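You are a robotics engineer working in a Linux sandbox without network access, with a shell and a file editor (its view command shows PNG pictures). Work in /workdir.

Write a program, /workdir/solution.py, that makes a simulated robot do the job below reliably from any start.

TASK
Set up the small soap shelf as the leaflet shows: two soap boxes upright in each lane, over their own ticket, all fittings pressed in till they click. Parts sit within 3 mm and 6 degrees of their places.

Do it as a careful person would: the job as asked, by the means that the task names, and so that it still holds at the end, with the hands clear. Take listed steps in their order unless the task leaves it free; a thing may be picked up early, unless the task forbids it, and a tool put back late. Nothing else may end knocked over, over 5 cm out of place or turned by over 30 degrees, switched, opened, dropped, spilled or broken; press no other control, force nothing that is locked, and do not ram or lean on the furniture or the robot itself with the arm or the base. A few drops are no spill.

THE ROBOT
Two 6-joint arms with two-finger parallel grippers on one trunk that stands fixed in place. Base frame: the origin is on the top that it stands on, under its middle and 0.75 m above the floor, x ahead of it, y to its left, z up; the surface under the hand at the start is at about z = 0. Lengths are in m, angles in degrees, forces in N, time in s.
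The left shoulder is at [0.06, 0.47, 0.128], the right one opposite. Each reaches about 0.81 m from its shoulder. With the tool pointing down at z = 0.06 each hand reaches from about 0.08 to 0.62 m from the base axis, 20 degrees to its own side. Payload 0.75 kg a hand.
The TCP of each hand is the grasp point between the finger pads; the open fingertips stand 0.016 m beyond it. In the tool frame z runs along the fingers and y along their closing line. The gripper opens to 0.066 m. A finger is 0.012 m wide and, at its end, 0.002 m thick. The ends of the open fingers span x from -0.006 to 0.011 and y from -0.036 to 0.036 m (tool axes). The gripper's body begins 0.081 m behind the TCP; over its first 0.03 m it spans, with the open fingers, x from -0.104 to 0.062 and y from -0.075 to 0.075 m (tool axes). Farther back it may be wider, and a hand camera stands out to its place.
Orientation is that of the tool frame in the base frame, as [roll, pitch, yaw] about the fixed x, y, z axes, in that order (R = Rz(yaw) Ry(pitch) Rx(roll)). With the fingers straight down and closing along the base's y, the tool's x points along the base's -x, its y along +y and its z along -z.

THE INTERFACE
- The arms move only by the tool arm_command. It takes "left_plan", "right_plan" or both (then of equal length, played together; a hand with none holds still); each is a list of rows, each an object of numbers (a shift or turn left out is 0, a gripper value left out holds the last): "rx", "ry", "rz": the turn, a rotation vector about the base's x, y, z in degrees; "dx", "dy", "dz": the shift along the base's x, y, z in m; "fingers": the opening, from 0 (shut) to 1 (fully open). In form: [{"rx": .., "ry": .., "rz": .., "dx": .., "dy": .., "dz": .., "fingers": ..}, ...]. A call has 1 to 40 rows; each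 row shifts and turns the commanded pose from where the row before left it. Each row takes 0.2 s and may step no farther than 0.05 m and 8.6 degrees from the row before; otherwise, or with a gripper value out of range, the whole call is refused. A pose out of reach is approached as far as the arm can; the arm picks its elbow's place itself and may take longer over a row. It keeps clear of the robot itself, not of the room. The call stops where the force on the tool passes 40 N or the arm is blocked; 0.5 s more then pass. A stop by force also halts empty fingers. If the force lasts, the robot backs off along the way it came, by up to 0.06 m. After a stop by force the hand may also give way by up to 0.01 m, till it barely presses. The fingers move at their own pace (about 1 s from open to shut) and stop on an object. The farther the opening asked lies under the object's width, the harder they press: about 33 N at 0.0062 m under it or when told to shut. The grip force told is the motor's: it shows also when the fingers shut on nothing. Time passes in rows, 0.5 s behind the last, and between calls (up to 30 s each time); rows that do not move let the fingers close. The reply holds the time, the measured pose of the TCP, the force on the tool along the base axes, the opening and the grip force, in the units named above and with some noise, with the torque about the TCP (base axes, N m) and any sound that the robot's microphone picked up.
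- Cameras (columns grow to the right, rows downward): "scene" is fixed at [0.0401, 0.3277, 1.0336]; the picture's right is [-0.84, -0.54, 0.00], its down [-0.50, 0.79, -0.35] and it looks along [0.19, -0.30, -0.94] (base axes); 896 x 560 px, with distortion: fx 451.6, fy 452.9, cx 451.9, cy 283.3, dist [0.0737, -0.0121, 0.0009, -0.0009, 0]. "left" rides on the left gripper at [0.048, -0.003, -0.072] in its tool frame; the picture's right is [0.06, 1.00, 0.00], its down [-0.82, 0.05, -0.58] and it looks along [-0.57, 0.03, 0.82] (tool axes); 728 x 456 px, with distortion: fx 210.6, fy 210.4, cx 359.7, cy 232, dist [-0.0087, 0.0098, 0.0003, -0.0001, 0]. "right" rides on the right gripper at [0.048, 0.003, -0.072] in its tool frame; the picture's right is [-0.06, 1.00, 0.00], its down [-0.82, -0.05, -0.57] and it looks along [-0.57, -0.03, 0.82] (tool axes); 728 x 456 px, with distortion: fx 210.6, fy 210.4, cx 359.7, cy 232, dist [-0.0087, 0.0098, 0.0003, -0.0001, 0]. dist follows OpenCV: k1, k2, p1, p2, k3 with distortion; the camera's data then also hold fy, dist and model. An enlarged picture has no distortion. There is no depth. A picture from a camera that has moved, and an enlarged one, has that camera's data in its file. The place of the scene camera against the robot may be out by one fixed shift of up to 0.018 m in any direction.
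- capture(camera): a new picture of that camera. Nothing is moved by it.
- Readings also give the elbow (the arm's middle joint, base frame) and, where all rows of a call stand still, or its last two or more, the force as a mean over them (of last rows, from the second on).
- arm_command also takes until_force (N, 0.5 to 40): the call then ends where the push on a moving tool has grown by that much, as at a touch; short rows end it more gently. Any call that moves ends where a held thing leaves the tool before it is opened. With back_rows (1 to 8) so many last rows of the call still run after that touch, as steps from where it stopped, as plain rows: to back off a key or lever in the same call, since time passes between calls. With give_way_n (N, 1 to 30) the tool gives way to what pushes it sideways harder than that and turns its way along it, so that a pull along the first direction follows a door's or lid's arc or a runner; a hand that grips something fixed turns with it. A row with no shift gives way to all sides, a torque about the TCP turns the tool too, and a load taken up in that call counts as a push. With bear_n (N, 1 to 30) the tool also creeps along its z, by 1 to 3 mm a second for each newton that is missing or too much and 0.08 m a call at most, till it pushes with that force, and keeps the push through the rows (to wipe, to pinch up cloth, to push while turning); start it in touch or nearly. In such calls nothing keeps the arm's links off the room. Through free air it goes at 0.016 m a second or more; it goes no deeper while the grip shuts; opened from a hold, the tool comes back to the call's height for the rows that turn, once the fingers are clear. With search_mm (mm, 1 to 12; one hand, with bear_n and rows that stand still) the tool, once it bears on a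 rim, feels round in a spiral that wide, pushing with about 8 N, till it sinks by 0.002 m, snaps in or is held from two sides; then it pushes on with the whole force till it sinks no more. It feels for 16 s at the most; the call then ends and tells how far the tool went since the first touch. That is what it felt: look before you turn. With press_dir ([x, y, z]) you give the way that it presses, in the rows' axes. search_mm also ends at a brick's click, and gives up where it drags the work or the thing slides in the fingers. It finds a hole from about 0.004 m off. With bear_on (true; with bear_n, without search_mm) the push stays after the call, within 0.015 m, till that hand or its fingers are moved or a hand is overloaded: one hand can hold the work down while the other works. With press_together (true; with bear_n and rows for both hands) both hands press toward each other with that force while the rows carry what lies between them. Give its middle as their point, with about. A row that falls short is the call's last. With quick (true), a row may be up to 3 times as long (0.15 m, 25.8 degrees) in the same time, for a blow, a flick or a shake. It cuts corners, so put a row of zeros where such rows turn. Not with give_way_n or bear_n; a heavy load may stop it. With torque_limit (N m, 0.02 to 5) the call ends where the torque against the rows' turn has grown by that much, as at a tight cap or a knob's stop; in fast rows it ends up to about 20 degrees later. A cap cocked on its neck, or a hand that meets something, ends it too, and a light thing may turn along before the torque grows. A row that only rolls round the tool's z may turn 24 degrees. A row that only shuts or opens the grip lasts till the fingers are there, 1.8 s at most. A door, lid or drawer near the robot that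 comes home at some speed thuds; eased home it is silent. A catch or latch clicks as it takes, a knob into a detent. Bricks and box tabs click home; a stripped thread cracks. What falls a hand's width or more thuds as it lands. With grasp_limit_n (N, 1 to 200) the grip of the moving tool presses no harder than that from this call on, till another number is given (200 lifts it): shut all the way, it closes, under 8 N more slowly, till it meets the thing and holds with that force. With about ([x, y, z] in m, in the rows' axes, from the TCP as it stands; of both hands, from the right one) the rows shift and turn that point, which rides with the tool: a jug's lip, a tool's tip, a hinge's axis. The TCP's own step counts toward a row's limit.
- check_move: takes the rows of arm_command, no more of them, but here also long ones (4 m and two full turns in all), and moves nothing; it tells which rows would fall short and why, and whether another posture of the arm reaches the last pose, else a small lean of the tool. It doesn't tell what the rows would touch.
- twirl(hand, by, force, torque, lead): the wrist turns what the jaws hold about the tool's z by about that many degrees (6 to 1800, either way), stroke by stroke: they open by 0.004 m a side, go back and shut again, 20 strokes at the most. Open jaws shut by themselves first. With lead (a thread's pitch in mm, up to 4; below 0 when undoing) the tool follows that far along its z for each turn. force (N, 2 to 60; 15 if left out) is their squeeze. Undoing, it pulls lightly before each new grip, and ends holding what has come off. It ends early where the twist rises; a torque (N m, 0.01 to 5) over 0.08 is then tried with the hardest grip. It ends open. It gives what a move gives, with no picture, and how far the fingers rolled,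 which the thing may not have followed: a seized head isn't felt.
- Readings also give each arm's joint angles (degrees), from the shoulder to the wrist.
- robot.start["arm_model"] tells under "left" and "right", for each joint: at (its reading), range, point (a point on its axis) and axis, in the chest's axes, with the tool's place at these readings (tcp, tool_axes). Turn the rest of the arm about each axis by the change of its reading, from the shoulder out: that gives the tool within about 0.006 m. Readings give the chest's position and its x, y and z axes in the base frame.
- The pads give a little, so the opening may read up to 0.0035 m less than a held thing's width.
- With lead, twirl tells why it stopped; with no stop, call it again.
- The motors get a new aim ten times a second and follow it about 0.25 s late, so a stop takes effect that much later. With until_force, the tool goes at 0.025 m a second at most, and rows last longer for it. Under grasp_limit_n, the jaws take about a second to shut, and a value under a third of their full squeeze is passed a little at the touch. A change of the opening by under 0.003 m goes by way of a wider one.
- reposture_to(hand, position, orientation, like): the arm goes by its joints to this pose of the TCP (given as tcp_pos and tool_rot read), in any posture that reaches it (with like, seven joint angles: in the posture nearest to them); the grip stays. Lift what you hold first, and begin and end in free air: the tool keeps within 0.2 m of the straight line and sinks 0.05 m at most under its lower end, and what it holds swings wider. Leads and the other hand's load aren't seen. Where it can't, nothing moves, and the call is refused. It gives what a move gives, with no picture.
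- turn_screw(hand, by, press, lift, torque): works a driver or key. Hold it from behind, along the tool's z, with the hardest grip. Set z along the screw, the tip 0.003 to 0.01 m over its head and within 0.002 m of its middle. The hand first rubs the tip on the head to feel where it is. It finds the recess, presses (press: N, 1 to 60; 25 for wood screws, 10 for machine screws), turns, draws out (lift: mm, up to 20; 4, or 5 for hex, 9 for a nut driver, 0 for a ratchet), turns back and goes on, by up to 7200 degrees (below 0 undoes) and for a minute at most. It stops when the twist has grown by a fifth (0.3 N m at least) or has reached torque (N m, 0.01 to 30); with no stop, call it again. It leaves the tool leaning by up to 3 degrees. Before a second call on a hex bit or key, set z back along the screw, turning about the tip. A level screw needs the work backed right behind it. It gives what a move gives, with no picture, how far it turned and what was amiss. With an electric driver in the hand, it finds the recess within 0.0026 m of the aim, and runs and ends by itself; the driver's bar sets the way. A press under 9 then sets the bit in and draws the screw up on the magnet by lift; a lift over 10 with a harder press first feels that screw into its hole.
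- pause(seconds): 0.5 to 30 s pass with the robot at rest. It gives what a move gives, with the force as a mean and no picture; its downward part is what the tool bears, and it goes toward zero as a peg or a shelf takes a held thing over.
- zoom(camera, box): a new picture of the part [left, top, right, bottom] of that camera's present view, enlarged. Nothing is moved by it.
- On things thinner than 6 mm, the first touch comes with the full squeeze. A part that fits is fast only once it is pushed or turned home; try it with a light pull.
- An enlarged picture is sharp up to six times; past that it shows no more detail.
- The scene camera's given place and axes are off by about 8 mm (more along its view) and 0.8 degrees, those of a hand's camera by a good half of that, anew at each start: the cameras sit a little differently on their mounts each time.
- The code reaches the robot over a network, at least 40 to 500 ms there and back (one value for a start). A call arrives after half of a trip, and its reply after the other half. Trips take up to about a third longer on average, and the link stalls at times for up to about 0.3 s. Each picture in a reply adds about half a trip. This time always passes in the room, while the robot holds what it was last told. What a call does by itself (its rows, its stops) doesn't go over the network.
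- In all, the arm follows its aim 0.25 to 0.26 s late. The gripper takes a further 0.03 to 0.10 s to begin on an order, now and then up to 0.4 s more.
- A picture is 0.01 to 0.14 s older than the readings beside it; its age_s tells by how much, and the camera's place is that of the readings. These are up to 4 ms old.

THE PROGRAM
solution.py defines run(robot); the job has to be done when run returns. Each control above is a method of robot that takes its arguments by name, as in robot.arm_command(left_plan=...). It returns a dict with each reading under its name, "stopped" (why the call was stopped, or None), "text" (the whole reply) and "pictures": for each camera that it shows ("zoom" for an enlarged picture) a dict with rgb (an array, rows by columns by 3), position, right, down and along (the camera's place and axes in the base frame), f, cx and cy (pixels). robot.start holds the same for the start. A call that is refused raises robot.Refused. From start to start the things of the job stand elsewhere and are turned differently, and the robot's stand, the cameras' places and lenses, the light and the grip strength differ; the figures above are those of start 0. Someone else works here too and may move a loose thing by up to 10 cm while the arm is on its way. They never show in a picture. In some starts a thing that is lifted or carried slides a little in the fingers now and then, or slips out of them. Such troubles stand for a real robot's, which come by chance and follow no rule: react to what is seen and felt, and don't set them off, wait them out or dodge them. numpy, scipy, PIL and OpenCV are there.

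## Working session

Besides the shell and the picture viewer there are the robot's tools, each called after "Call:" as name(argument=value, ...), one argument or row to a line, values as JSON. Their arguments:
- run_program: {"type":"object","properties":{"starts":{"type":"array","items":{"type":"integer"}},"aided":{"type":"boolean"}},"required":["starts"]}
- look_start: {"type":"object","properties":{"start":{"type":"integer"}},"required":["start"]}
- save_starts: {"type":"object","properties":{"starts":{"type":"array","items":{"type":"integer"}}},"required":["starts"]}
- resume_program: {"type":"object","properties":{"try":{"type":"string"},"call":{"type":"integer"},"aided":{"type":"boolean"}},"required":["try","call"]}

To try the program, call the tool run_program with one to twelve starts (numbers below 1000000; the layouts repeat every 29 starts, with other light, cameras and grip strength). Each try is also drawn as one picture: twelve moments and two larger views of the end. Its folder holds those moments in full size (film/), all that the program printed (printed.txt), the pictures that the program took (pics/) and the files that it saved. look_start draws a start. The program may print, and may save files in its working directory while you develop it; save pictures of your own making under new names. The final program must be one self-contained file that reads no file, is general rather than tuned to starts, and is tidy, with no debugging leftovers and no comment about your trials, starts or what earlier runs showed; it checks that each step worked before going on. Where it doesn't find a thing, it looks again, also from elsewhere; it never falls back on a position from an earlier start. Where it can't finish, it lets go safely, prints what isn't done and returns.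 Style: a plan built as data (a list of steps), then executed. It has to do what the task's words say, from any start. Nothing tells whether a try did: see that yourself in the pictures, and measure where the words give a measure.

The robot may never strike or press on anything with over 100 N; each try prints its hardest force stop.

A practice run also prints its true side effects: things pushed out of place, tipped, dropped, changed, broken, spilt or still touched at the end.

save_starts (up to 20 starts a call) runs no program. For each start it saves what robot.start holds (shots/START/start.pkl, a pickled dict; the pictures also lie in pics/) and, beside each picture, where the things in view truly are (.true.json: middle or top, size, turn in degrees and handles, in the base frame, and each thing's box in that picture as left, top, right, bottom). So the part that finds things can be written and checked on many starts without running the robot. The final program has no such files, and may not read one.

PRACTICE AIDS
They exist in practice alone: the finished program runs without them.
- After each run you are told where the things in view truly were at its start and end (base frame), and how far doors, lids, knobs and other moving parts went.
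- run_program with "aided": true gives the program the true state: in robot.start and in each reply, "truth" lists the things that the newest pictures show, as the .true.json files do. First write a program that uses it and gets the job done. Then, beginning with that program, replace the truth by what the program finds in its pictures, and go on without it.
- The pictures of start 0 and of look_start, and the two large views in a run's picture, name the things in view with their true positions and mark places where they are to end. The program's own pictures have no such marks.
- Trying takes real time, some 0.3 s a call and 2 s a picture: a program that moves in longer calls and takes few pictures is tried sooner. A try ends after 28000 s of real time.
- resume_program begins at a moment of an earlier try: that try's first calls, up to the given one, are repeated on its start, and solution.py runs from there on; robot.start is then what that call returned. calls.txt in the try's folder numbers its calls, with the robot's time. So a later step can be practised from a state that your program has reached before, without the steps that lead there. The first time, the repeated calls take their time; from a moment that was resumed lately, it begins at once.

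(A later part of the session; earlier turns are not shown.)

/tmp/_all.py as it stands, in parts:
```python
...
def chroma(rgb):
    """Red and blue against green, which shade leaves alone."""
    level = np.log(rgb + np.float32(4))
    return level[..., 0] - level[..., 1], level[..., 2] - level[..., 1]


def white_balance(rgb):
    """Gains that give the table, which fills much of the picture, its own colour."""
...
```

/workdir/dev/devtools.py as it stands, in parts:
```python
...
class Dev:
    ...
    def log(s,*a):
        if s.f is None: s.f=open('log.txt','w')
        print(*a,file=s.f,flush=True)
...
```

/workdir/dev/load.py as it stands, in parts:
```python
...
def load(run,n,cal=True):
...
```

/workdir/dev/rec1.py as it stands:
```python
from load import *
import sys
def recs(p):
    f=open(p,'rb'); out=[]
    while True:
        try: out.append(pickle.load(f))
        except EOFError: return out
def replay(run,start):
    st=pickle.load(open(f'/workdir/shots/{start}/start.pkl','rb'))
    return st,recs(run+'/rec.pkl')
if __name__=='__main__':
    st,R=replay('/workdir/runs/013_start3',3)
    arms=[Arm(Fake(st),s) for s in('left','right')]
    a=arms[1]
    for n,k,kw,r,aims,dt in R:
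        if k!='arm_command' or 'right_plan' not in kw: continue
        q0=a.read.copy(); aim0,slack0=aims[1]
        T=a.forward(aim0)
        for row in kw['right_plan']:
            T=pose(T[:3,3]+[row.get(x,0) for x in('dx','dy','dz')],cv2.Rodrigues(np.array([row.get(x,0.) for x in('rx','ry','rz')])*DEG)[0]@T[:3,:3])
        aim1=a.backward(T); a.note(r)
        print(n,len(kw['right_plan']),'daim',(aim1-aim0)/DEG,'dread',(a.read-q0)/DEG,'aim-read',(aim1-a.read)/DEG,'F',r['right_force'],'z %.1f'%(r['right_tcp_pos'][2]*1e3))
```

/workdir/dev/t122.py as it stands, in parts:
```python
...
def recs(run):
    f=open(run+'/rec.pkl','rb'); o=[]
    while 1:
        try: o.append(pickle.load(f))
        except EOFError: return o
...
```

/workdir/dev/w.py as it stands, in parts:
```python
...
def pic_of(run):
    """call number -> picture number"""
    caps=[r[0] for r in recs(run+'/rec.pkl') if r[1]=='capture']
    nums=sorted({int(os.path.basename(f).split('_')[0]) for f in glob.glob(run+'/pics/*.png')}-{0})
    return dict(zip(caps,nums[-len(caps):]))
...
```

Call:
run_program(
  starts=[73,75,78,82,83,84,85,86,87,88,89,90],
)

```text
start 73: the program ran to its end; ended at 1078 s after 570 calls; force stops 0; side effects: none; picture: runs/055_start73/film.png
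truly, at the start (base frame, m): slotted shelf base middle [0.278, 0.0, 0.011], turned -90.0 degrees; lavender soap box middle [0.108, -0.067, 0.026], turned 129.0 degrees; lavender soap box middle [0.134, -0.206, 0.026], turned -10.0 degrees; olive soap box middle [0.336, -0.291, 0.026], turned -8.0 degrees; olive soap box middle [0.23, -0.366, 0.026], turned 88.0 degrees; orange soap box middle [0.498, -0.389, 0.026], turned -96.0 degrees; orange soap box middle [0.426, -0.294, 0.026], turned -55.0 degrees; lane divider middle [0.42, 0.344, 0.023], turned 88.0 degrees; lane divider middle [0.418, 0.176, 0.023], turned -171.0 degrees; lane divider middle [0.258, 0.529, 0.023], turned -50.0 degrees; lane divider middle [0.25, 0.411, 0.023], turned 58.0 degrees; front fence middle [0.029, 0.315, 0.014], turned 53.0 degrees; back stop middle [0.289, 0.313, 0.028], turned -18.0 degrees; lavender price ticket middle [0.12, 0.044, 0.016], turned -63.0 degrees; front fence middle [0.165, 0.221, 0.014], turned -8.0 degrees; back stop middle [0.54, 0.395, 0.028], turned -171.0 degrees
truly, at the end (base frame, m): slotted shelf base middle [0.278, 0.0, 0.011], turned -90.0 degrees; lavender soap box middle [0.259, 0.084, 0.047], turned 90.0 degrees; lavender soap box middle [0.292, 0.085, 0.047], turned -91.0 degrees; olive soap box middle [0.259, 0.001, 0.047], turned 90.0 degrees; olive soap box middle [0.292, 0.002, 0.047], turned 89.0 degrees; orange soap box middle [0.26, -0.083, 0.047], turned -90.0 degrees; orange soap box middle [0.292, -0.084, 0.047], turned 90.0 degrees; lane divider middle [0.292, 0.042, 0.037], turned 90.0 degrees; lane divider middle [0.292, -0.042, 0.037], turned -90.0 degrees; lane divider middle [0.292, -0.126, 0.037], turned 90.0 degrees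; lane divider middle [0.292, 0.126, 0.037], turned 90.0 degrees; front fence middle [0.242, -0.084, 0.028], turned -90.0 degrees; back stop middle [0.322, 0.0, 0.042], turned -90.0 degrees; lavender price ticket middle [0.213, 0.084, 0.03], turned -90.0 degrees; front fence middle [0.242, 0.0, 0.028], turned -90.0 degrees; back stop middle [0.323, 0.084, 0.042], turned -90.0 degrees
At the olive box at 0, 13.5 mm on the base: the olive box is not where it was.
20 of 20 parts are in place.
cpu 87

start 75: the program ran to its end; ended at 1326 s after 670 calls; force stops 0; side effects: none; picture: runs/055_start75/film.png
truly, at the start (base frame, m): slotted shelf base middle [0.42, 0.043, 0.011], turned -90.0 degrees; lavender soap box middle [0.11, -0.226, 0.026], turned 133.0 degrees; lavender soap box middle [0.319, -0.163, 0.026], turned -169.0 degrees; olive soap box middle [0.467, -0.274, 0.026], turned 50.0 degrees; olive soap box middle [0.48, -0.167, 0.026], turned 38.0 degrees; orange soap box middle [0.262, -0.327, 0.026], turned -70.0 degrees; orange soap box middle [0.367, -0.238, 0.026], turned 138.0 degrees; lane divider middle [0.246, 0.223, 0.023], turned -34.0 degrees; lane divider middle [0.306, 0.319, 0.023], turned -86.0 degrees; lane divider middle [0.277, 0.358, 0.023], turned -84.0 degrees; lane divider middle [0.429, 0.399, 0.023], turned -88.0 degrees; front fence middle [0.389, 0.47, 0.014], turned -159.0 degrees; back stop middle [0.455, 0.342, 0.028], turned -177.0 degrees; lavender price ticket middle [0.39, 0.264, 0.016], turned -113.0 degrees; front fence middle [0.507, 0.542, 0.014], turned -34.0 degrees; back stop middle [0.662, 0.378, 0.028], turned 151.0 degrees
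truly, at the end (base frame, m): slotted shelf base middle [0.42, 0.043, 0.011], turned -90.0 degrees; lavender soap box middle [0.434, 0.125, 0.047], turned 91.0 degrees; lavender soap box middle [0.401, 0.126, 0.047], turned -90.0 degrees; olive soap box middle [0.401, 0.042, 0.047], turned -90.0 degrees; olive soap box middle [0.433, 0.044, 0.047], turned -89.0 degrees; orange soap box middle [0.401, -0.041, 0.047], turned -90.0 degrees; orange soap box middle [0.434, -0.041, 0.047], turned 90.0 degrees; lane divider middle [0.434, 0.001, 0.037], turned 90.0 degrees; lane divider middle [0.433, 0.169, 0.037], turned -90.0 degrees; lane divider middle [0.434, 0.085, 0.037], turned -90.0 degrees; lane divider middle [0.434, -0.083, 0.037], turned 90.0 degrees; front fence middle [0.383, 0.127, 0.028], turned 90.0 degrees; back stop middle [0.464, 0.127, 0.042], turned -90.0 degrees; lavender price ticket middle [0.355, 0.127, 0.029], turned -90.0 degrees; front fence middle [0.384, -0.041, 0.028], turned 90.0 degrees; back stop middle [0.464, -0.041, 0.042], turned -90.0 degrees
20 of 20 parts are in place.
cpu 108

start 78: the program ran to its end; ended at 1005 s after 541 calls; force stops 0; side effects: none; picture: runs/055_start78/film.png
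truly, at the start (base frame, m): slotted shelf base middle [0.249, 0.073, 0.011], turned -168.0 degrees; lavender soap box middle [0.221, -0.269, 0.026], turned 1.0 degrees; lavender soap box middle [0.345, -0.198, 0.026], turned 153.0 degrees; olive soap box middle [0.424, -0.364, 0.026], turned -177.0 degrees; olive soap box middle [0.128, -0.291, 0.026], turned -57.0 degrees; orange soap box middle [0.261, -0.374, 0.026], turned 179.0 degrees; orange soap box middle [0.471, -0.215, 0.026], turned -79.0 degrees; lane divider middle [0.382, 0.254, 0.023], turned -105.0 degrees; lane divider middle [0.414, 0.45, 0.023], turned 180.0 degrees; lane divider middle [0.148, 0.263, 0.023], turned 82.0 degrees; lane divider middle [0.589, 0.542, 0.023], turned 51.0 degrees; front fence middle [0.418, 0.326, 0.014], turned -96.0 degrees; back stop middle [0.467, 0.092, 0.028], turned 168.0 degrees; lavender price ticket middle [0.498, 0.196, 0.016], turned -66.0 degrees; front fence middle [0.338, 0.479, 0.014], turned -55.0 degrees; back stop middle [0.267, 0.492, 0.028], turned 22.0 degrees
truly, at the end (base frame, m): slotted shelf base middle [0.249, 0.073, 0.011], turned -167.0 degrees; lavender soap box middle [0.328, 0.109, 0.047], turned 12.0 degrees; lavender soap box middle [0.335, 0.079, 0.047], turned -168.0 degrees; olive soap box middle [0.253, 0.061, 0.047], turned -166.0 degrees; olive soap box middle [0.246, 0.091, 0.047], turned 14.0 degrees; orange soap box middle [0.172, 0.043, 0.047], turned -167.0 degrees; orange soap box middle [0.164, 0.073, 0.047], turned -167.0 degrees; lane divider middle [0.375, 0.087, 0.037], turned -168.0 degrees; lane divider middle [0.129, 0.032, 0.037], turned -168.0 degrees; lane divider middle [0.211, 0.051, 0.037], turned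 12.0 degrees; lane divider middle [0.293, 0.069, 0.037], turned 13.0 degrees; front fence middle [0.323, 0.127, 0.028], turned 12.0 degrees; back stop middle [0.177, 0.012, 0.042], turned -168.0 degrees; lavender price ticket middle [0.317, 0.155, 0.03], turned -168.0 degrees; front fence middle [0.241, 0.109, 0.028], turned 12.0 degrees; back stop middle [0.341, 0.048, 0.042], turned -168.0 degrees
20 of 20 parts are in place.
cpu 84

start 82: the program ran to its end; ended at 1134 s after 659 calls; force stops 0; side effects: none; picture: runs/055_start82/film.png
truly, at the start (base frame, m): slotted shelf base middle [0.378, 0.0, 0.011], turned -90.0 degrees; lavender soap box middle [0.123, -0.213, 0.026], turned -67.0 degrees; lavender soap box middle [0.29, -0.315, 0.026], turned -109.0 degrees; olive soap box middle [0.498, -0.152, 0.026], turned -88.0 degrees; olive soap box middle [0.17, -0.114, 0.026], turned -140.0 degrees; orange soap box middle [0.397, -0.261, 0.026], turned -172.0 degrees; orange soap box middle [0.2, -0.33, 0.026], turned 128.0 degrees; lane divider middle [0.384, 0.207, 0.023], turned 108.0 degrees; lane divider middle [0.578, 0.321, 0.023], turned 168.0 degrees; lane divider middle [0.448, 0.281, 0.023], turned -79.0 degrees; lane divider middle [0.393, 0.482, 0.023], turned 170.0 degrees; front fence middle [0.351, 0.332, 0.014], turned -84.0 degrees; back stop middle [0.226, 0.461, 0.028], turned -62.0 degrees; lavender price ticket middle [0.3, -0.23, 0.016], turned -149.0 degrees; front fence middle [0.477, 0.36, 0.014], turned -156.0 degrees; back stop middle [0.206, 0.175, 0.028], turned 30.0 degrees
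truly, at the end (base frame, m): slotted shelf base middle [0.378, 0.0, 0.011], turned -90.0 degrees; lavender soap box middle [0.391, 0.085, 0.047], turned -88.0 degrees; lavender soap box middle [0.358, 0.084, 0.047], turned 90.0 degrees; olive soap box middle [0.391, 0.0, 0.047], turned -90.0 degrees; olive soap box middle [0.358, -0.001, 0.047], turned 90.0 degrees; orange soap box middle [0.359, -0.083, 0.047], turned -90.0 degrees; orange soap box middle [0.391, -0.083, 0.047], turned 89.0 degrees; lane divider middle [0.392, 0.042, 0.037], turned 90.0 degrees; lane divider middle [0.392, -0.126, 0.037], turned -90.0 degrees; lane divider middle [0.392, 0.126, 0.037], turned -90.0 degrees; lane divider middle [0.392, -0.042, 0.037], turned 90.0 degrees; front fence middle [0.342, 0.0, 0.028], turned -90.0 degrees; back stop middle [0.422, 0.084, 0.042], turned -90.0 degrees; lavender price ticket middle [0.313, 0.084, 0.03], turned -90.0 degrees; front fence middle [0.342, -0.084, 0.028], turned -90.0 degrees; back stop middle [0.422, -0.084, 0.042], turned -90.0 degrees
At the lavender box at -84, -18 mm on the base: something is in the way of the hand.
At the lavender box at -84, -18 mm on the base: something is in the way of the hand.
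20 of 20 parts are in place.
cpu 91

start 83: the program ran to its end; ended at 1300 s after 689 calls; force stops 0; side effects: none; picture: runs/055_start83/film.png
truly, at the start (base frame, m): slotted shelf base middle [0.278, 0.1, 0.011], turned -90.0 degrees; lavender soap box middle [0.134, -0.196, 0.026], turned -72.0 degrees; lavender soap box middle [0.157, -0.313, 0.026], turned 77.0 degrees; olive soap box middle [0.245, -0.269, 0.026], turned 151.0 degrees; olive soap box middle [0.512, -0.217, 0.026], turned -118.0 degrees; orange soap box middle [0.114, -0.028, 0.026], turned -128.0 degrees; orange soap box middle [0.37, -0.142, 0.026], turned 143.0 degrees; lane divider middle [0.456, 0.365, 0.023], turned 86.0 degrees; lane divider middle [0.072, 0.166, 0.023], turned -135.0 degrees; lane divider middle [0.409, 0.606, 0.023], turned -106.0 degrees; lane divider middle [0.228, 0.461, 0.023], turned 2.0 degrees; back stop middle [0.558, 0.492, 0.028], turned -100.0 degrees; lavender price ticket middle [0.407, 0.19, 0.016], turned -97.0 degrees; front fence middle [0.337, 0.329, 0.014], turned -81.0 degrees; back stop middle [0.432, 0.454, 0.028], turned 118.0 degrees; olive price ticket middle [0.267, -0.108, 0.016], turned 171.0 degrees
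truly, at the end (base frame, m): slotted shelf base middle [0.278, 0.1, 0.011], turned -90.0 degrees; lavender soap box middle [0.259, 0.183, 0.047], turned -90.0 degrees; lavender soap box middle [0.292, 0.183, 0.047], turned 90.0 degrees; olive soap box middle [0.259, 0.1, 0.047], turned -90.0 degrees; olive soap box middle [0.293, 0.102, 0.047], turned 90.0 degrees; orange soap box middle [0.26, 0.016, 0.047], turned -90.0 degrees; orange soap box middle [0.29, 0.015, 0.047], turned -90.0 degrees; lane divider middle [0.292, -0.026, 0.037], turned 90.0 degrees; lane divider middle [0.292, 0.226, 0.037], turned -90.0 degrees; lane divider middle [0.292, 0.142, 0.037], turned -90.0 degrees; lane divider middle [0.292, 0.058, 0.037], turned 90.0 degrees; front fence middle [0.242, 0.016, 0.028], turned -90.0 degrees; back stop middle [0.323, 0.016, 0.042], turned -90.0 degrees; lavender price ticket middle [0.213, 0.184, 0.03], turned -90.0 degrees; front fence middle [0.242, 0.1, 0.028], turned -90.0 degrees; back stop middle [0.323, 0.1, 0.042], turned -90.0 degrees
At the olive box at 0, 13.5 mm on the base: stopped in row 21 (right hand): the held thing left the tool.
At the orange ticket at 84, -64.7 mm on the base: the orange ticket has slid in the fingers.
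At the orange ticket at 84, -64.7 mm on the base: the orange ticket gives way instead of going in.
At the orange ticket at 84, -64.7 mm on the base: the orange ticket cannot be made out between the fingers.
20 of 20 parts are in place.
cpu 107

start 84: the program ran to its end; ended at 1131 s after 599 calls; force stops 0; side effects: none; picture: runs/055_start84/film.png
truly, at the start (base frame, m): slotted shelf base middle [0.334, -0.011, 0.011], turned -90.0 degrees; lavender soap box middle [0.165, -0.129, 0.026], turned 92.0 degrees; lavender soap box middle [0.292, -0.364, 0.026], turned -16.0 degrees; olive soap box middle [0.357, -0.245, 0.026], turned 165.0 degrees; olive soap box middle [0.476, -0.366, 0.026], turned 149.0 degrees; orange soap box middle [0.496, -0.28, 0.026], turned 90.0 degrees; orange soap box middle [0.061, -0.272, 0.026], turned -82.0 degrees; lane divider middle [0.169, 0.101, 0.023], turned 97.0 degrees; lane divider middle [0.272, 0.272, 0.023], turned -29.0 degrees; lane divider middle [0.434, 0.41, 0.023], turned 85.0 degrees; lane divider middle [0.299, 0.397, 0.023], turned -76.0 degrees; front fence middle [0.46, 0.545, 0.014], turned 102.0 degrees; back stop middle [0.448, 0.2, 0.028], turned -44.0 degrees; lavender price ticket middle [0.462, 0.13, 0.016], turned -77.0 degrees; front fence middle [0.134, 0.205, 0.014], turned -117.0 degrees; back stop middle [0.425, 0.322, 0.028], turned -7.0 degrees
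truly, at the end (base frame, m): slotted shelf base middle [0.334, -0.011, 0.011], turned -90.0 degrees; lavender soap box middle [0.315, 0.072, 0.047], turned 90.0 degrees; lavender soap box middle [0.346, 0.075, 0.047], turned -91.0 degrees; olive soap box middle [0.315, -0.011, 0.047], turned 90.0 degrees; olive soap box middle [0.348, -0.01, 0.047], turned 89.0 degrees; orange soap box middle [0.35, -0.094, 0.047], turned 90.0 degrees; orange soap box middle [0.316, -0.093, 0.047], turned -90.0 degrees; lane divider middle [0.348, -0.053, 0.037], turned -90.0 degrees; lane divider middle [0.349, -0.137, 0.037], turned -90.0 degrees; lane divider middle [0.347, 0.115, 0.037], turned 91.0 degrees; lane divider middle [0.348, 0.031, 0.037], turned -90.0 degrees; front fence middle [0.299, -0.095, 0.028], turned -90.0 degrees; back stop middle [0.378, 0.074, 0.042], turned -90.0 degrees; lavender price ticket middle [0.269, 0.073, 0.03], turned -89.0 degrees; front fence middle [0.298, -0.011, 0.028], turned -90.0 degrees; back stop middle [0.379, -0.01, 0.042], turned -89.0 degrees
At the lavender box at -84, -18 mm on the base: the lavender box is not where it was.
At the olive box at 0, -18 mm on the base: stopped in row 1 (right hand): the held thing left the tool.
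At the olive box at 0, -18 mm on the base: stopped in row 8 (right hand): the held thing left the tool.
20 of 20 parts are in place.
cpu 90

start 85: the program ran to its end; ended at 5234 s after 1360 calls; force stops 0; side effects: none; picture: runs/055_start85/film.png
truly, at the start (base frame, m): slotted shelf base middle [0.328, 0.0, 0.011], turned -90.0 degrees; lavender soap box middle [0.478, -0.318, 0.026], turned -1.0 degrees; lavender soap box middle [0.065, -0.202, 0.026], turned -180.0 degrees; olive soap box middle [0.222, -0.296, 0.026], turned 68.0 degrees; olive soap box middle [0.149, -0.068, 0.026], turned -168.0 degrees; orange soap box middle [0.319, -0.331, 0.026], turned -176.0 degrees; orange soap box middle [0.298, -0.24, 0.026], turned -108.0 degrees; lane divider middle [0.453, 0.423, 0.023], turned -47.0 degrees; lane divider middle [0.25, 0.451, 0.023], turned -140.0 degrees; lane divider middle [0.3, 0.31, 0.023], turned -89.0 degrees; lane divider middle [0.288, 0.378, 0.023], turned -89.0 degrees; front fence middle [0.406, 0.217, 0.014], turned -101.0 degrees; back stop middle [0.231, 0.253, 0.028], turned -93.0 degrees; lavender price ticket middle [0.447, 0.042, 0.016], turned 77.0 degrees; front fence middle [0.342, 0.232, 0.014], turned -110.0 degrees; back stop middle [0.466, 0.331, 0.028], turned -119.0 degrees
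truly, at the end (base frame, m): slotted shelf base middle [0.328, 0.0, 0.011], turned -90.0 degrees; lavender soap box middle [0.478, -0.318, 0.026], turned -1.0 degrees; lavender soap box middle [0.065, -0.202, 0.026], turned -180.0 degrees; olive soap box middle [0.222, -0.296, 0.026], turned 68.0 degrees; olive soap box middle [0.149, -0.068, 0.026], turned -168.0 degrees; orange soap box middle [0.319, -0.331, 0.026], turned -176.0 degrees; orange soap box middle [0.298, -0.24, 0.026], turned -108.0 degrees; lane divider middle [0.453, 0.423, 0.023], turned -47.0 degrees; lane divider middle [0.25, 0.451, 0.023], turned -140.0 degrees; lane divider middle [0.3, 0.31, 0.023], turned -89.0 degrees; lane divider middle [0.288, 0.378, 0.023], turned -89.0 degrees; front fence middle [0.406, 0.217, 0.014], turned -101.0 degrees; back stop middle [0.231, 0.253, 0.028], turned -93.0 degrees; lavender price ticket middle [0.447, 0.042, 0.016], turned 77.0 degrees; front fence middle [0.342, 0.232, 0.014], turned -110.0 degrees; back stop middle [0.466, 0.331, 0.028], turned -119.0 degrees
At the divider at -126, 14 mm on the base: no divider can be brought to its place.
At the divider at -126, 14 mm on the base: no divider can be brought to its place.
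At the divider at -126, 14 mm on the base: no divider can be brought to its place.
At the divider at -126, 14 mm on the base: no divider can be brought to its place.
At the divider at -126, 14 mm on the base: no divider can be brought to its place.
At the divider at -126, 14 mm on the base: no divider can be brought to its place.
At the divider at -126, 14 mm on the base: no divider can be brought to its place.
At the divider at -126, 14 mm on the base: no divider can be brought to its place.
At the divider at -126, 14 mm on the base: no divider can be brought to its place.
At the divider at -126, 14 mm on the base: no divider can be brought to its place.
Giving up: the divider at -126, 14 mm on the base could not be placed.
Not done: the divider at -126, 14 mm on the base.
Not done: the divider at -42, 14 mm on the base.
Not done: the divider at 42, 14 mm on the base.
Not done: the divider at 126, 14 mm on the base.
Not done: the front fence at -84, -36 mm on the base.
Not done: the front fence at 0, -36 mm on the base.
Not done: the front fence at 84, -36 mm on the base.
Not done: the lavender box at -84, -18 mm on the base.
Not done: the olive box at 0, -18 mm on the base.
Not done: the orange box at 84, -18 mm on the base.
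Not done: the lavender box at -84, 13.5 mm on the base.
Not done: the olive box at 0, 13.5 mm on the base.
Not done: the orange box at 84, 13.5 mm on the base.
Not done: the back stop at -84, 44.4 mm on the base.
Not done: the back stop at 0, 44.4 mm on the base.
Not done: the back stop at 84, 44.4 mm on the base.
Not done: the lavender ticket at -84, -64.7 mm on the base.
Not done: the olive ticket at 0, -64.7 mm on the base.
Not done: the orange ticket at 84, -64.7 mm on the base.
Not done: the flag at 134.5, -64.7 mm on the base.
0 of 20 parts are in place.
cpu 4347

start 86: the program ran to its end; ended at 1223 s after 658 calls; force stops 1, the hardest at 40 N; side effects: none; picture: runs/055_start86/film.png
truly, at the start (base frame, m): slotted shelf base middle [0.237, 0.068, 0.011], turned -58.0 degrees; lavender soap box middle [0.396, -0.235, 0.026], turned 107.0 degrees; lavender soap box middle [0.614, -0.314, 0.026], turned 9.0 degrees; olive soap box middle [0.535, -0.232, 0.026], turned -131.0 degrees; olive soap box middle [0.237, -0.208, 0.026], turned 72.0 degrees; orange soap box middle [0.323, -0.207, 0.026], turned -85.0 degrees; orange soap box middle [0.326, -0.337, 0.026], turned -81.0 degrees; lane divider middle [0.175, 0.366, 0.023], turned -34.0 degrees; lane divider middle [0.665, 0.528, 0.023], turned 15.0 degrees; lane divider middle [0.286, 0.502, 0.023], turned 164.0 degrees; lane divider middle [0.399, 0.287, 0.023], turned -98.0 degrees; front fence middle [0.573, 0.402, 0.014], turned 39.0 degrees; back stop middle [0.349, 0.387, 0.028], turned -47.0 degrees; lavender price ticket middle [0.439, 0.116, 0.016], turned 94.0 degrees; front fence middle [0.505, 0.558, 0.014], turned 67.0 degrees; back stop middle [0.382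, 0.46, 0.028], turned 42.0 degrees
truly, at the end (base frame, m): slotted shelf base middle [0.237, 0.069, 0.011], turned -58.0 degrees; lavender soap box middle [0.206, 0.147, 0.047], turned 122.0 degrees; lavender soap box middle [0.178, 0.131, 0.047], turned 122.0 degrees; olive soap box middle [0.249, 0.075, 0.047], turned -58.0 degrees; olive soap box middle [0.223, 0.059, 0.047], turned 121.0 degrees; orange soap box middle [0.294, 0.005, 0.047], turned 122.0 degrees; orange soap box middle [0.266, -0.011, 0.047], turned -59.0 degrees; lane divider middle [0.271, 0.04, 0.037], turned 121.0 degrees; lane divider middle [0.315, -0.031, 0.037], turned -58.0 degrees; lane divider middle [0.227, 0.112, 0.037], turned -58.0 degrees; lane divider middle [0.183, 0.183, 0.037], turned 122.0 degrees; front fence middle [0.163, 0.121, 0.028], turned -58.0 degrees; back stop middle [0.231, 0.164, 0.042], turned -58.0 degrees; lavender price ticket middle [0.138, 0.106, 0.03], turned -58.0 degrees; front fence middle [0.251, -0.022, 0.028], turned 122.0 degrees; back stop middle [0.319, 0.02, 0.042], turned -58.0 degrees
At the divider at 42, 14 mm on the base: stopped in row 12 (left hand): the arm was blocked (arm near the robot's body).
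At the lavender box at -84, -18 mm on the base: something is in the way of the hand.
At the olive box at 0, -18 mm on the base: the hand has met something on its way down.
At the olive ticket at 0, -64.7 mm on the base: stopped in row 2 (right hand): the force on the tool passed its limit at 40 N (the readings are from after the stop).
At the flag at 134.5, -64.7 mm on the base: the flag gives way instead of going in.
At the flag at 134.5, -64.7 mm on the base: the flag cannot be made out between the fingers.
20 of 20 parts are in place.
cpu 102

start 87: the program ran to its end; ended at 1052 s after 597 calls; force stops 0; side effects: none; picture: runs/055_start87/film.png
truly, at the start (base frame, m): slotted shelf base middle [0.33, -0.019, 0.011], turned -90.0 degrees; lavender soap box middle [0.294, -0.375, 0.026], turned 21.0 degrees; lavender soap box middle [0.274, -0.288, 0.026], turned -55.0 degrees; olive soap box middle [0.404, -0.235, 0.026], turned 16.0 degrees; olive soap box middle [0.181, -0.235, 0.026], turned 59.0 degrees; orange soap box middle [0.403, -0.379, 0.026], turned -178.0 degrees; orange soap box middle [0.125, -0.002, 0.026], turned 143.0 degrees; lane divider middle [0.143, 0.122, 0.023], turned 163.0 degrees; lane divider middle [0.296, 0.225, 0.023], turned -61.0 degrees; lane divider middle [0.324, 0.343, 0.023], turned 91.0 degrees; lane divider middle [0.429, 0.247, 0.023], turned 39.0 degrees; front fence middle [0.579, 0.316, 0.014], turned 127.0 degrees; back stop middle [0.106, 0.297, 0.028], turned 116.0 degrees; lavender price ticket middle [0.46, 0.13, 0.016], turned -96.0 degrees; front fence middle [0.203, 0.302, 0.014], turned 61.0 degrees; back stop middle [0.157, 0.341, 0.014], turned 28.0 degrees
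truly, at the end (base frame, m): slotted shelf base middle [0.33, -0.019, 0.011], turned -90.0 degrees; lavender soap box middle [0.311, 0.066, 0.047], turned 90.0 degrees; lavender soap box middle [0.343, 0.066, 0.047], turned -93.0 degrees; olive soap box middle [0.344, -0.018, 0.047], turned 90.0 degrees; olive soap box middle [0.311, -0.019, 0.047], turned 91.0 degrees; orange soap box middle [0.343, -0.103, 0.047], turned -92.0 degrees; orange soap box middle [0.312, -0.103, 0.047], turned -90.0 degrees; lane divider middle [0.344, -0.061, 0.037], turned 90.0 degrees; lane divider middle [0.345, -0.145, 0.037], turned 90.0 degrees; lane divider middle [0.344, 0.023, 0.037], turned 91.0 degrees; lane divider middle [0.343, 0.107, 0.037], turned 90.0 degrees; front fence middle [0.294, -0.103, 0.028], turned -90.0 degrees; back stop middle [0.375, -0.102, 0.042], turned -90.0 degrees; lavender price ticket middle [0.264, 0.065, 0.029], turned -89.0 degrees; front fence middle [0.294, -0.019, 0.028], turned 91.0 degrees; back stop middle [0.374, 0.066, 0.042], turned -89.0 degrees
20 of 20 parts are in place.
cpu 88

start 88: the program ran to its end; ended at 1224 s after 625 calls; force stops 0; side effects: none; picture: runs/055_start88/film.png
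truly, at the start (base frame, m): slotted shelf base middle [0.374, 0.033, 0.011], turned -90.0 degrees; lavender soap box middle [0.125, 0.029, 0.026], turned -160.0 degrees; lavender soap box middle [0.139, -0.177, 0.026], turned -32.0 degrees; olive soap box middle [0.617, -0.261, 0.026], turned 94.0 degrees; olive soap box middle [0.205, -0.297, 0.026], turned -145.0 degrees; orange soap box middle [0.314, -0.264, 0.026], turned 45.0 degrees; orange soap box middle [0.452, -0.18, 0.026], turned -92.0 degrees; lane divider middle [0.222, 0.054, 0.023], turned 148.0 degrees; lane divider middle [0.387, 0.359, 0.023], turned -115.0 degrees; lane divider middle [0.323, 0.419, 0.023], turned 89.0 degrees; lane divider middle [0.276, 0.542, 0.023], turned 138.0 degrees; front fence middle [0.199, 0.271, 0.014], turned -12.0 degrees; back stop middle [0.645, 0.422, 0.028], turned 135.0 degrees; lavender price ticket middle [0.485, 0.312, 0.016], turned -144.0 degrees; front fence middle [0.371, 0.481, 0.014], turned -85.0 degrees; back stop middle [0.202, 0.372, 0.028], turned -120.0 degrees
truly, at the end (base frame, m): slotted shelf base middle [0.374, 0.033, 0.011], turned -90.0 degrees; lavender soap box middle [0.357, 0.117, 0.047], turned 90.0 degrees; lavender soap box middle [0.39, 0.116, 0.047], turned -90.0 degrees; olive soap box middle [0.388, 0.034, 0.047], turned 88.0 degrees; olive soap box middle [0.356, 0.033, 0.047], turned -90.0 degrees; orange soap box middle [0.356, -0.05, 0.047], turned 90.0 degrees; orange soap box middle [0.389, -0.05, 0.047], turned -90.0 degrees; lane divider middle [0.388, -0.009, 0.037], turned 90.0 degrees; lane divider middle [0.388, 0.159, 0.037], turned -90.0 degrees; lane divider middle [0.388, 0.075, 0.037], turned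 90.0 degrees; lane divider middle [0.388, -0.093, 0.037], turned 90.0 degrees; front fence middle [0.338, -0.051, 0.028], turned 90.0 degrees; back stop middle [0.418, -0.051, 0.042], turned -90.0 degrees; lavender price ticket middle [0.309, 0.118, 0.029], turned -90.0 degrees; front fence middle [0.338, 0.033, 0.028], turned -90.0 degrees; back stop middle [0.419, 0.117, 0.042], turned -90.0 degrees
At the front fence at -84, -36 mm on the base: the front fence is not where it was.
20 of 20 parts are in place.
cpu 103

start 89: the program ran to its end; ended at 1046 s after 588 calls; force stops 0; side effects: none; picture: runs/055_start89/film.png
truly, at the start (base frame, m): slotted shelf base middle [0.24, 0.037, 0.011], turned -160.0 degrees; lavender soap box middle [0.463, -0.243, 0.026], turned -72.0 degrees; lavender soap box middle [0.371, -0.397, 0.026], turned -177.0 degrees; olive soap box middle [0.39, -0.156, 0.026], turned -105.0 degrees; olive soap box middle [0.591, -0.274, 0.026], turned 50.0 degrees; orange soap box middle [0.253, -0.318, 0.026], turned 4.0 degrees; orange soap box middle [0.215, -0.248, 0.026], turned -14.0 degrees; lane divider middle [0.138, 0.267, 0.023], turned 13.0 degrees; lane divider middle [0.428, 0.454, 0.023], turned 175.0 degrees; lane divider middle [0.372, 0.371, 0.023], turned -159.0 degrees; lane divider middle [0.257, 0.408, 0.023], turned -57.0 degrees; front fence middle [0.476, 0.022, 0.014], turned -77.0 degrees; back stop middle [0.559, 0.314, 0.028], turned -134.0 degrees; lavender price ticket middle [0.43, 0.26, 0.016], turned -38.0 degrees; front fence middle [0.619, 0.385, 0.014], turned 80.0 degrees; back stop middle [0.555, 0.463, 0.028], turned -114.0 degrees
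truly, at the end (base frame, m): slotted shelf base middle [0.24, 0.037, 0.011], turned -160.0 degrees; lavender soap box middle [0.313, 0.083, 0.047], turned 20.0 degrees; lavender soap box middle [0.324, 0.052, 0.047], turned -161.0 degrees; olive soap box middle [0.235, 0.056, 0.047], turned -161.0 degrees; olive soap box middle [0.244, 0.025, 0.047], turned -159.0 degrees; orange soap box middle [0.165, -0.005, 0.047], turned -160.0 degrees; orange soap box middle [0.154, 0.027, 0.047], turned 19.0 degrees; lane divider middle [0.363, 0.066, 0.037], turned 20.0 degrees; lane divider middle [0.284, 0.038, 0.037], turned 20.0 degrees; lane divider middle [0.205, 0.01, 0.037], turned -160.0 degrees; lane divider middle [0.126, -0.018, 0.037], turned -160.0 degrees; front fence middle [0.149, 0.043, 0.028], turned -161.0 degrees; back stop middle [0.176, -0.033, 0.042], turned -161.0 degrees; lavender price ticket middle [0.297, 0.127, 0.029], turned -160.0 degrees; front fence middle [0.228, 0.071, 0.028], turned -161.0 degrees; back stop middle [0.334, 0.024, 0.042], turned -160.0 degrees
At the olive box at 0, -18 mm on the base: stopped in row 8 (right hand): the held thing left the tool.
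At the lavender box at -84, 13.5 mm on the base: the lavender box has slid in the fingers.
At the orange box at 84, 13.5 mm on the base: the orange box has slid in the fingers.
20 of 20 parts are in place.
cpu 93

start 90: the program ran to its end; ended at 1361 s after 647 calls; force stops 0; side effects: none; picture: runs/055_start90/film.png
truly, at the start (base frame, m): slotted shelf base middle [0.378, 0.05, 0.011], turned -90.0 degrees; lavender soap box middle [0.594, -0.257, 0.026], turned 88.0 degrees; lavender soap box middle [0.405, -0.165, 0.026], turned -42.0 degrees; olive soap box middle [0.404, -0.355, 0.026], turned -1.0 degrees; olive soap box middle [0.101, -0.173, 0.026], turned 101.0 degrees; orange soap box middle [0.303, -0.302, 0.026], turned -59.0 degrees; orange soap box middle [0.222, -0.002, 0.026], turned -173.0 degrees; lane divider middle [0.216, 0.204, 0.023], turned 46.0 degrees; lane divider middle [0.258, 0.347, 0.023], turned -31.0 degrees; lane divider middle [0.249, 0.471, 0.023], turned -114.0 degrees; lane divider middle [0.413, 0.541, 0.023], turned -1.0 degrees; front fence middle [0.5, 0.141, 0.014], turned 71.0 degrees; back stop middle [0.595, 0.309, 0.028], turned -131.0 degrees; lavender price ticket middle [0.43, 0.258, 0.016], turned -141.0 degrees; front fence middle [0.637, 0.506, 0.014], turned 107.0 degrees; back stop middle [0.555, 0.402, 0.028], turned -117.0 degrees
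truly, at the end (base frame, m): slotted shelf base middle [0.378, 0.05, 0.011], turned -90.0 degrees; lavender soap box middle [0.392, 0.133, 0.047], turned -90.0 degrees; lavender soap box middle [0.359, 0.134, 0.047], turned 90.0 degrees; olive soap box middle [0.392, 0.049, 0.047], turned 90.0 degrees; olive soap box middle [0.36, 0.051, 0.047], turned 90.0 degrees; orange soap box middle [0.391, -0.034, 0.047], turned 88.0 degrees; orange soap box middle [0.359, -0.033, 0.047], turned -90.0 degrees; lane divider middle [0.392, 0.176, 0.037], turned 90.0 degrees; lane divider middle [0.392, 0.008, 0.037], turned -90.0 degrees; lane divider middle [0.392, 0.092, 0.037], turned -90.0 degrees; lane divider middle [0.392, -0.076, 0.037], turned 90.0 degrees; front fence middle [0.342, 0.134, 0.028], turned 90.0 degrees; back stop middle [0.422, -0.034, 0.042], turned -90.0 degrees; lavender price ticket middle [0.313, 0.134, 0.029], turned -90.0 degrees; front fence middle [0.342, -0.034, 0.028], turned -90.0 degrees; back stop middle [0.422, 0.134, 0.042], turned -90.0 degrees
At the front fence at 84, -36 mm on the base: the front fence is not where it was.
20 of 20 parts are in place.
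cpu 110
```

```bash
cd /workdir/runs/055_start85; head -30 log.txt | cut -c1-400; ls | head; cd /workdir/dev; cat > t139.py <<'E'
from w import *
run='../runs/055_start85'; st=pickle.load(open('/workdir/shots/27/start.pkl','rb')); R=recs(run+'/rec.pkl'); P=pic_of(run)
print([ (n,round(r.get('t',0))) for n,k,kw,r,a,dt in R if k=='capture'][:60])
ims=[cv2.resize(cv2.imread(glob.glob(f'{run}/pics/{P[n]:03d}_*.png')[0]),(364,228)) for n in sorted(P)[:28]]
cv2.imwrite('/tmp/sheet.png',np.vstack([np.hstack(ims[k:k+4]) for k in range(0,28,4)]))
E
python3 t139.py
```

```text
    tumbled front fence [590.3 338.4 12.8] [-0.0 -0.1 1.0] 0.8
    tumbled front fence [590.2 338.4 12.7] [-0.0 -0.1 1.0] 0.79
    tumbled front fence [590.5 338.4 12.6] [-0.0 -0.1 1.0] 0.8
    tumbled front fence [590.5 338.4 12.6] [-0.0 -0.1 1.0] 0.8
    tumbled front fence [590.5 338.4 12.6] [-0.0 -0.1 1.0] 0.8
    tumbled front fence [590.4 338.4 12.6] [-0.0 -0.1 1.0] 0.8
    tumbled front fence [590.3 338.4 12.7] [-0.0 -0.1 1.0] 0.8
    tumbled front fence [590.2 338.4 12.7] [-0.0 -0.1 1.0] 0.79
    tumbled front fence [583.3 345.7 11.9] [0.0 -0.1 -1.0] 0.65
    tumbled front fence [583.4 345.7 11.8] [0.0 -0.1 -1.0] 0.66
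    tumbled front fence [583.6 345.7 11.6] [0.0 -0.1 -1.0] 0.65
    tumbled front fence [583.5 341.3 12.6] [0.0 -0.1 -1.0] 0.64
    tumbled front fence [582.8 346.0 12.5] [0.0 -0.1 -1.0] 0.62
    tumbled front fence [584.8 334.5 12.6] [0.0 -0.1 -1.0] 0.62
    tumbled front fence [584.7 334.3 12.7] [0.0 -0.1 -1.0] 0.62
    tumbled front fence [583.9 338.5 12.7] [-0.0 -0.1 -1.0] 0.62
    tumbled front fence [590.5 338.4 12.6] [-0.0 -0.1 1.0] 0.8
    tumbled front fence [590.3 338.4 12.7] [-0.0 -0.1 1.0] 0.79
    tumbled front fence [590.3 338.4 12.7] [-0.0 -0.1 1.0] 0.78
    tumbled front fence [590.5 338.4 12.6] [-0.0 -0.1 1.0] 0.8
    tumbled front fence [590.2 338.4 12.7] [-0.0 -0.1 1.0] 0.79
    tumbled front fence [590.4 338.4 12.6] [-0.0 -0.1 1.0] 0.8
    tumbled front fence [596.1 338.4 5.4] [-0.1 1.0 -0.2] 0.62
    tumbled front fence [590.3 338.4 12.7] [-0.0 -0.1 1.0] 0.8
    tumbled front fence [582.9 346.0 12.4] [0.0 -0.1 -1.0] 0.63
    tumbled front fence [582.8 346.0 12.5] [0.0 -0.1 -1.0] 0.62
    tumbled front fence [585.7 329.8 12.6] [0.0 -0.1 -1.0] 0.63
    tumbled front fence [584.2 338.1 12.6] [0.0 -0.1 -1.0] 0.62
    tumbled front fence [583.9 338.6 12.7] [0.0 -0.1 -1.0] 0.62
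    tumbled front fence [583.9 338.5 12.6] [-0.0 -0.1 -1.0] 0.63
calls.txt
film
film.png
log.txt
pics
printed.txt
rec.pkl
solution.py
[(4, 0), (6, 0), (8, 0), (10, 0), (12, 0), (14, 0), (16, 0), (18, 0), (20, 0), (22, 0), (24, 0), (26, 0), (28, 0), (31, 0), (33, 0), (35, 0), (37, 0), (39, 0), (41, 0), (43, 0), (45, 0), (47, 0), (49, 0), (51, 0), (53, 0), (55, 0), (58, 0), (60, 0), (62, 0), (64, 0), (66, 0), (68, 0), (71, 0), (73, 0), (75, 0), (77, 0), (79, 0), (81, 0), (83, 0), (85, 0), (87, 0), (89, 0), (92, 0), (94, 0), (96, 0), (98, 0), (101, 0), (103, 0), (105, 0), (107, 0), (112, 0), (114, 0), (116, 0), (118, 0), (120, 0), (122, 0), (124, 0), (126, 0), (128, 0), (131, 0)]
```

View /tmp/sheet.png

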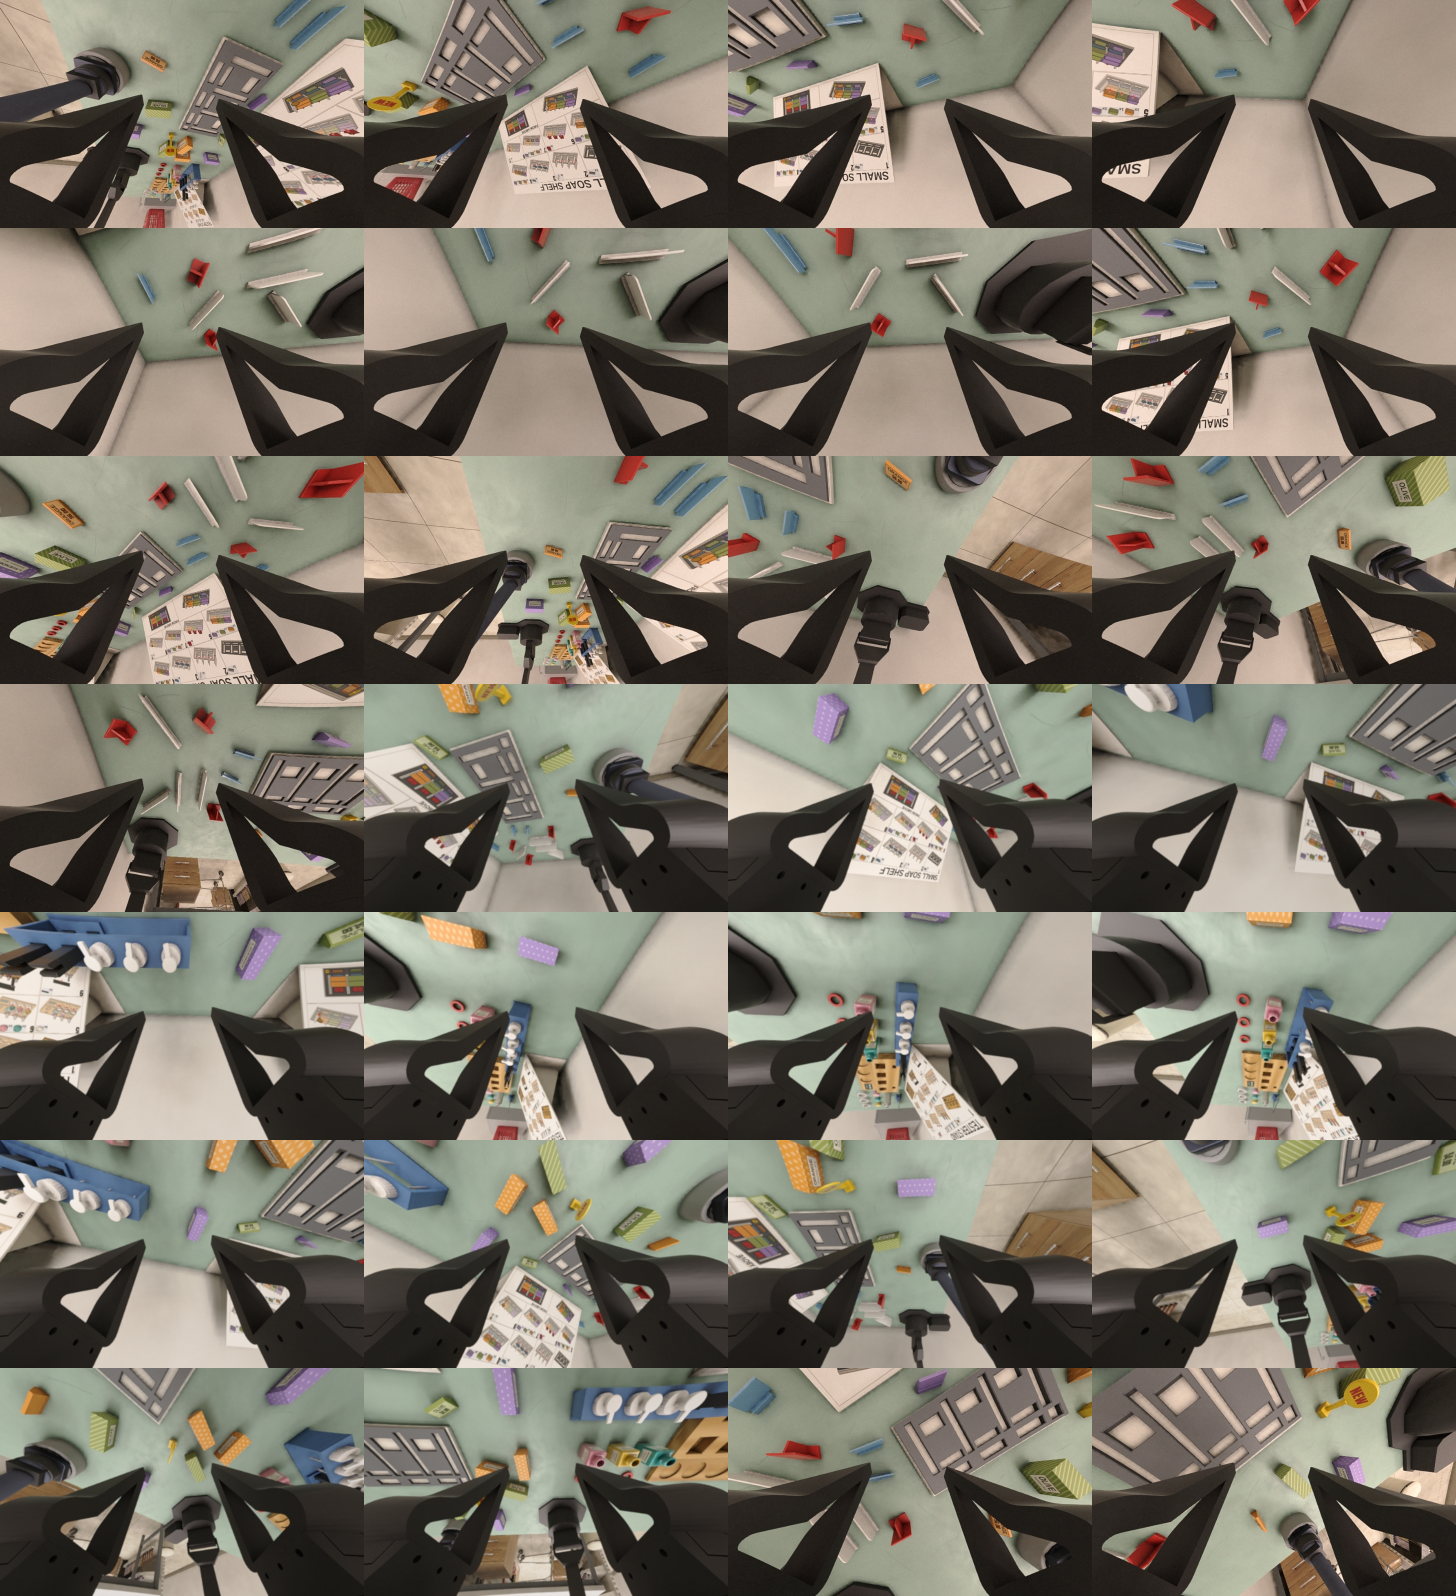

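```bash
cd /workdir/dev; grep "world" ../runs/055_start85/log.txt | head -3 | cut -c1-300; cat > t140.py <<'E'
from w import *
rows=[]
for run in sorted(glob.glob('../runs/0[45]*_*')):
    for side in('left','right'):
        f=f'{run}/pics/000_{side}.png'
        if not os.path.exists(f): continue
        rgb=np.array(Image.open(f).convert('RGB')); g=np.log(white_balance(rgb))
        r,b=chroma(rgb.astype('f4')); t=(rgb[...,1]>50)&(abs(r+.22)<.16)&(abs(b+.12)<.16)
        rows.append((g[0],g[2],t.mean(),run[8:],side))
print(len(rows)); a=np.array([r[:3] for r in rows]); print(np.percentile(a,[0,2,10,50,90,98,100],axis=0).round(3))
for r in rows:
    if '85' in r[3][-2:] or r[2]<.1: print(r)
rgb=np.array(Image.open('../runs/055_start85/pics/000_left.png').convert('RGB')); r,b=chroma(cv2.GaussianBlur(rgb.astype('f4'),(0,0),1.5)); m=rgb[...,1]>50
H,x,y=np.histogram2d(r[m],b[m],bins=(np.arange(-.4,.41,.04),np.arange(-.5,.2,.04))); print('    ',y[:-1].round(2))
for xx,h in zip(x,H): print('%.2f'%xx,np.int32(h/m.sum()*100))
E
python3 t140.py
```

```text
  world: wanting ['divider'] [('lavender box', '[476.3 -322.1 25.9]', 'up'), ('lavender box', '[63.6 -202.1 25.9]', 'up'), ('lavender ticket', '[448.0 38.8 15.5]', 'up'), ('olive ticket', '[449.7 -172.0 15.5]', 'up'), ('orange ticket', '[112.2 60.4 15.5]', 'up'), ('orange box', '[316.3 -332.9 25.9]'
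  world: wanting ['divider'] [('back stop', '[350.6 -543.5 14.0]', 'LYING'), ('front fence', '[590.5 338.4 12.6]', 'LYING')]
  world: wanting ['divider'] [('back stop', '[350.6 -543.5 14.0]', 'LYING'), ('front fence', '[590.5 338.4 12.6]', 'LYING')]
136
[[-0.08 -0.07  0.  ]
 [-0.08 -0.04  0.15]
 [-0.06 -0.03  0.25]
 [-0.02  0.01  0.34]
 [ 0.02  0.04  0.39]
 [ 0.06  0.07  0.45]
 [ 0.06  0.08  0.64]]
(np.float64(0.0), np.float64(0.0), np.float64(0.0032713996529786004), '055_start85', 'left')
(np.float64(-0.07093134522438045), np.float64(0.021225601434707732), np.float64(0.2277659292461924), '055_start85', 'right')
     [-0.5  -0.46 -0.42 -0.38 -0.34 -0.3  -0.26 -0.22 -0.18 -0.14 -0.1  -0.06 -0.02  0.02  0.06  0.1   0.14]
-0.40 [0 0 0 0 0 0 0 0 0 0 0 0 0 0 0 0 0]
-0.36 [0 0 0 0 0 0 0 0 0 0 0 0 0 0 0 0 0]
-0.32 [0 0 0 0 0 0 0 0 0 0 0 0 0 0 0 0 0]
-0.28 [0 0 0 0 0 0 0 0 0 0 0 0 0 0 0 0 0]
-0.24 [0 0 0 0 0 0 0 0 0 0 0 0 0 0 0 0 0]
-0.20 [0 0 0 0 0 0 0 0 0 0 0 0 0 0 0 0 0]
-0.16 [0 0 0 0 0 0 0 0 0 0 0 0 0 0 0 0 0]
-0.12 [0 0 0 0 0 0 0 0 0 0 0 0 0 0 0 0 0]
-0.08 [0 0 0 0 0 0 0 0 1 0 0 0 0 0 0 0 0]
-0.04 [ 0  0  0  0  0  0  0  0 10 24  0  0  0  0  0  0  0]
-0.00 [0 0 0 0 0 0 0 0 0 1 0 0 0 0 0 0 0]
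0.04 [0 0 0 0 0 0 0 0 0 0 1 0 0 0 0 0 0]
0.08 [ 0  0  0  0  0  0  0  0  1  5 36  6  0  0  0  0  0]
0.12 [0 0 0 0 0 0 0 0 0 0 0 0 0 0 0 0 0]
0.16 [0 0 0 0 0 0 0 0 0 0 0 0 0 0 0 0 0]
0.20 [0 0 0 0 0 0 0 0 0 0 0 0 0 0 0 0 0]
0.24 [0 0 0 0 0 0 0 0 0 0 0 0 0 0 0 0 0]
0.28 [0 0 0 0 0 0 0 0 0 0 0 0 0 0 0 0 0]
0.32 [0 0 0 0 0 0 0 0 0 0 0 0 0 0 0 0 0]
0.36 [0 0 0 0 0 0 0 0 0 0 0 0 0 0 0 0 0]
```

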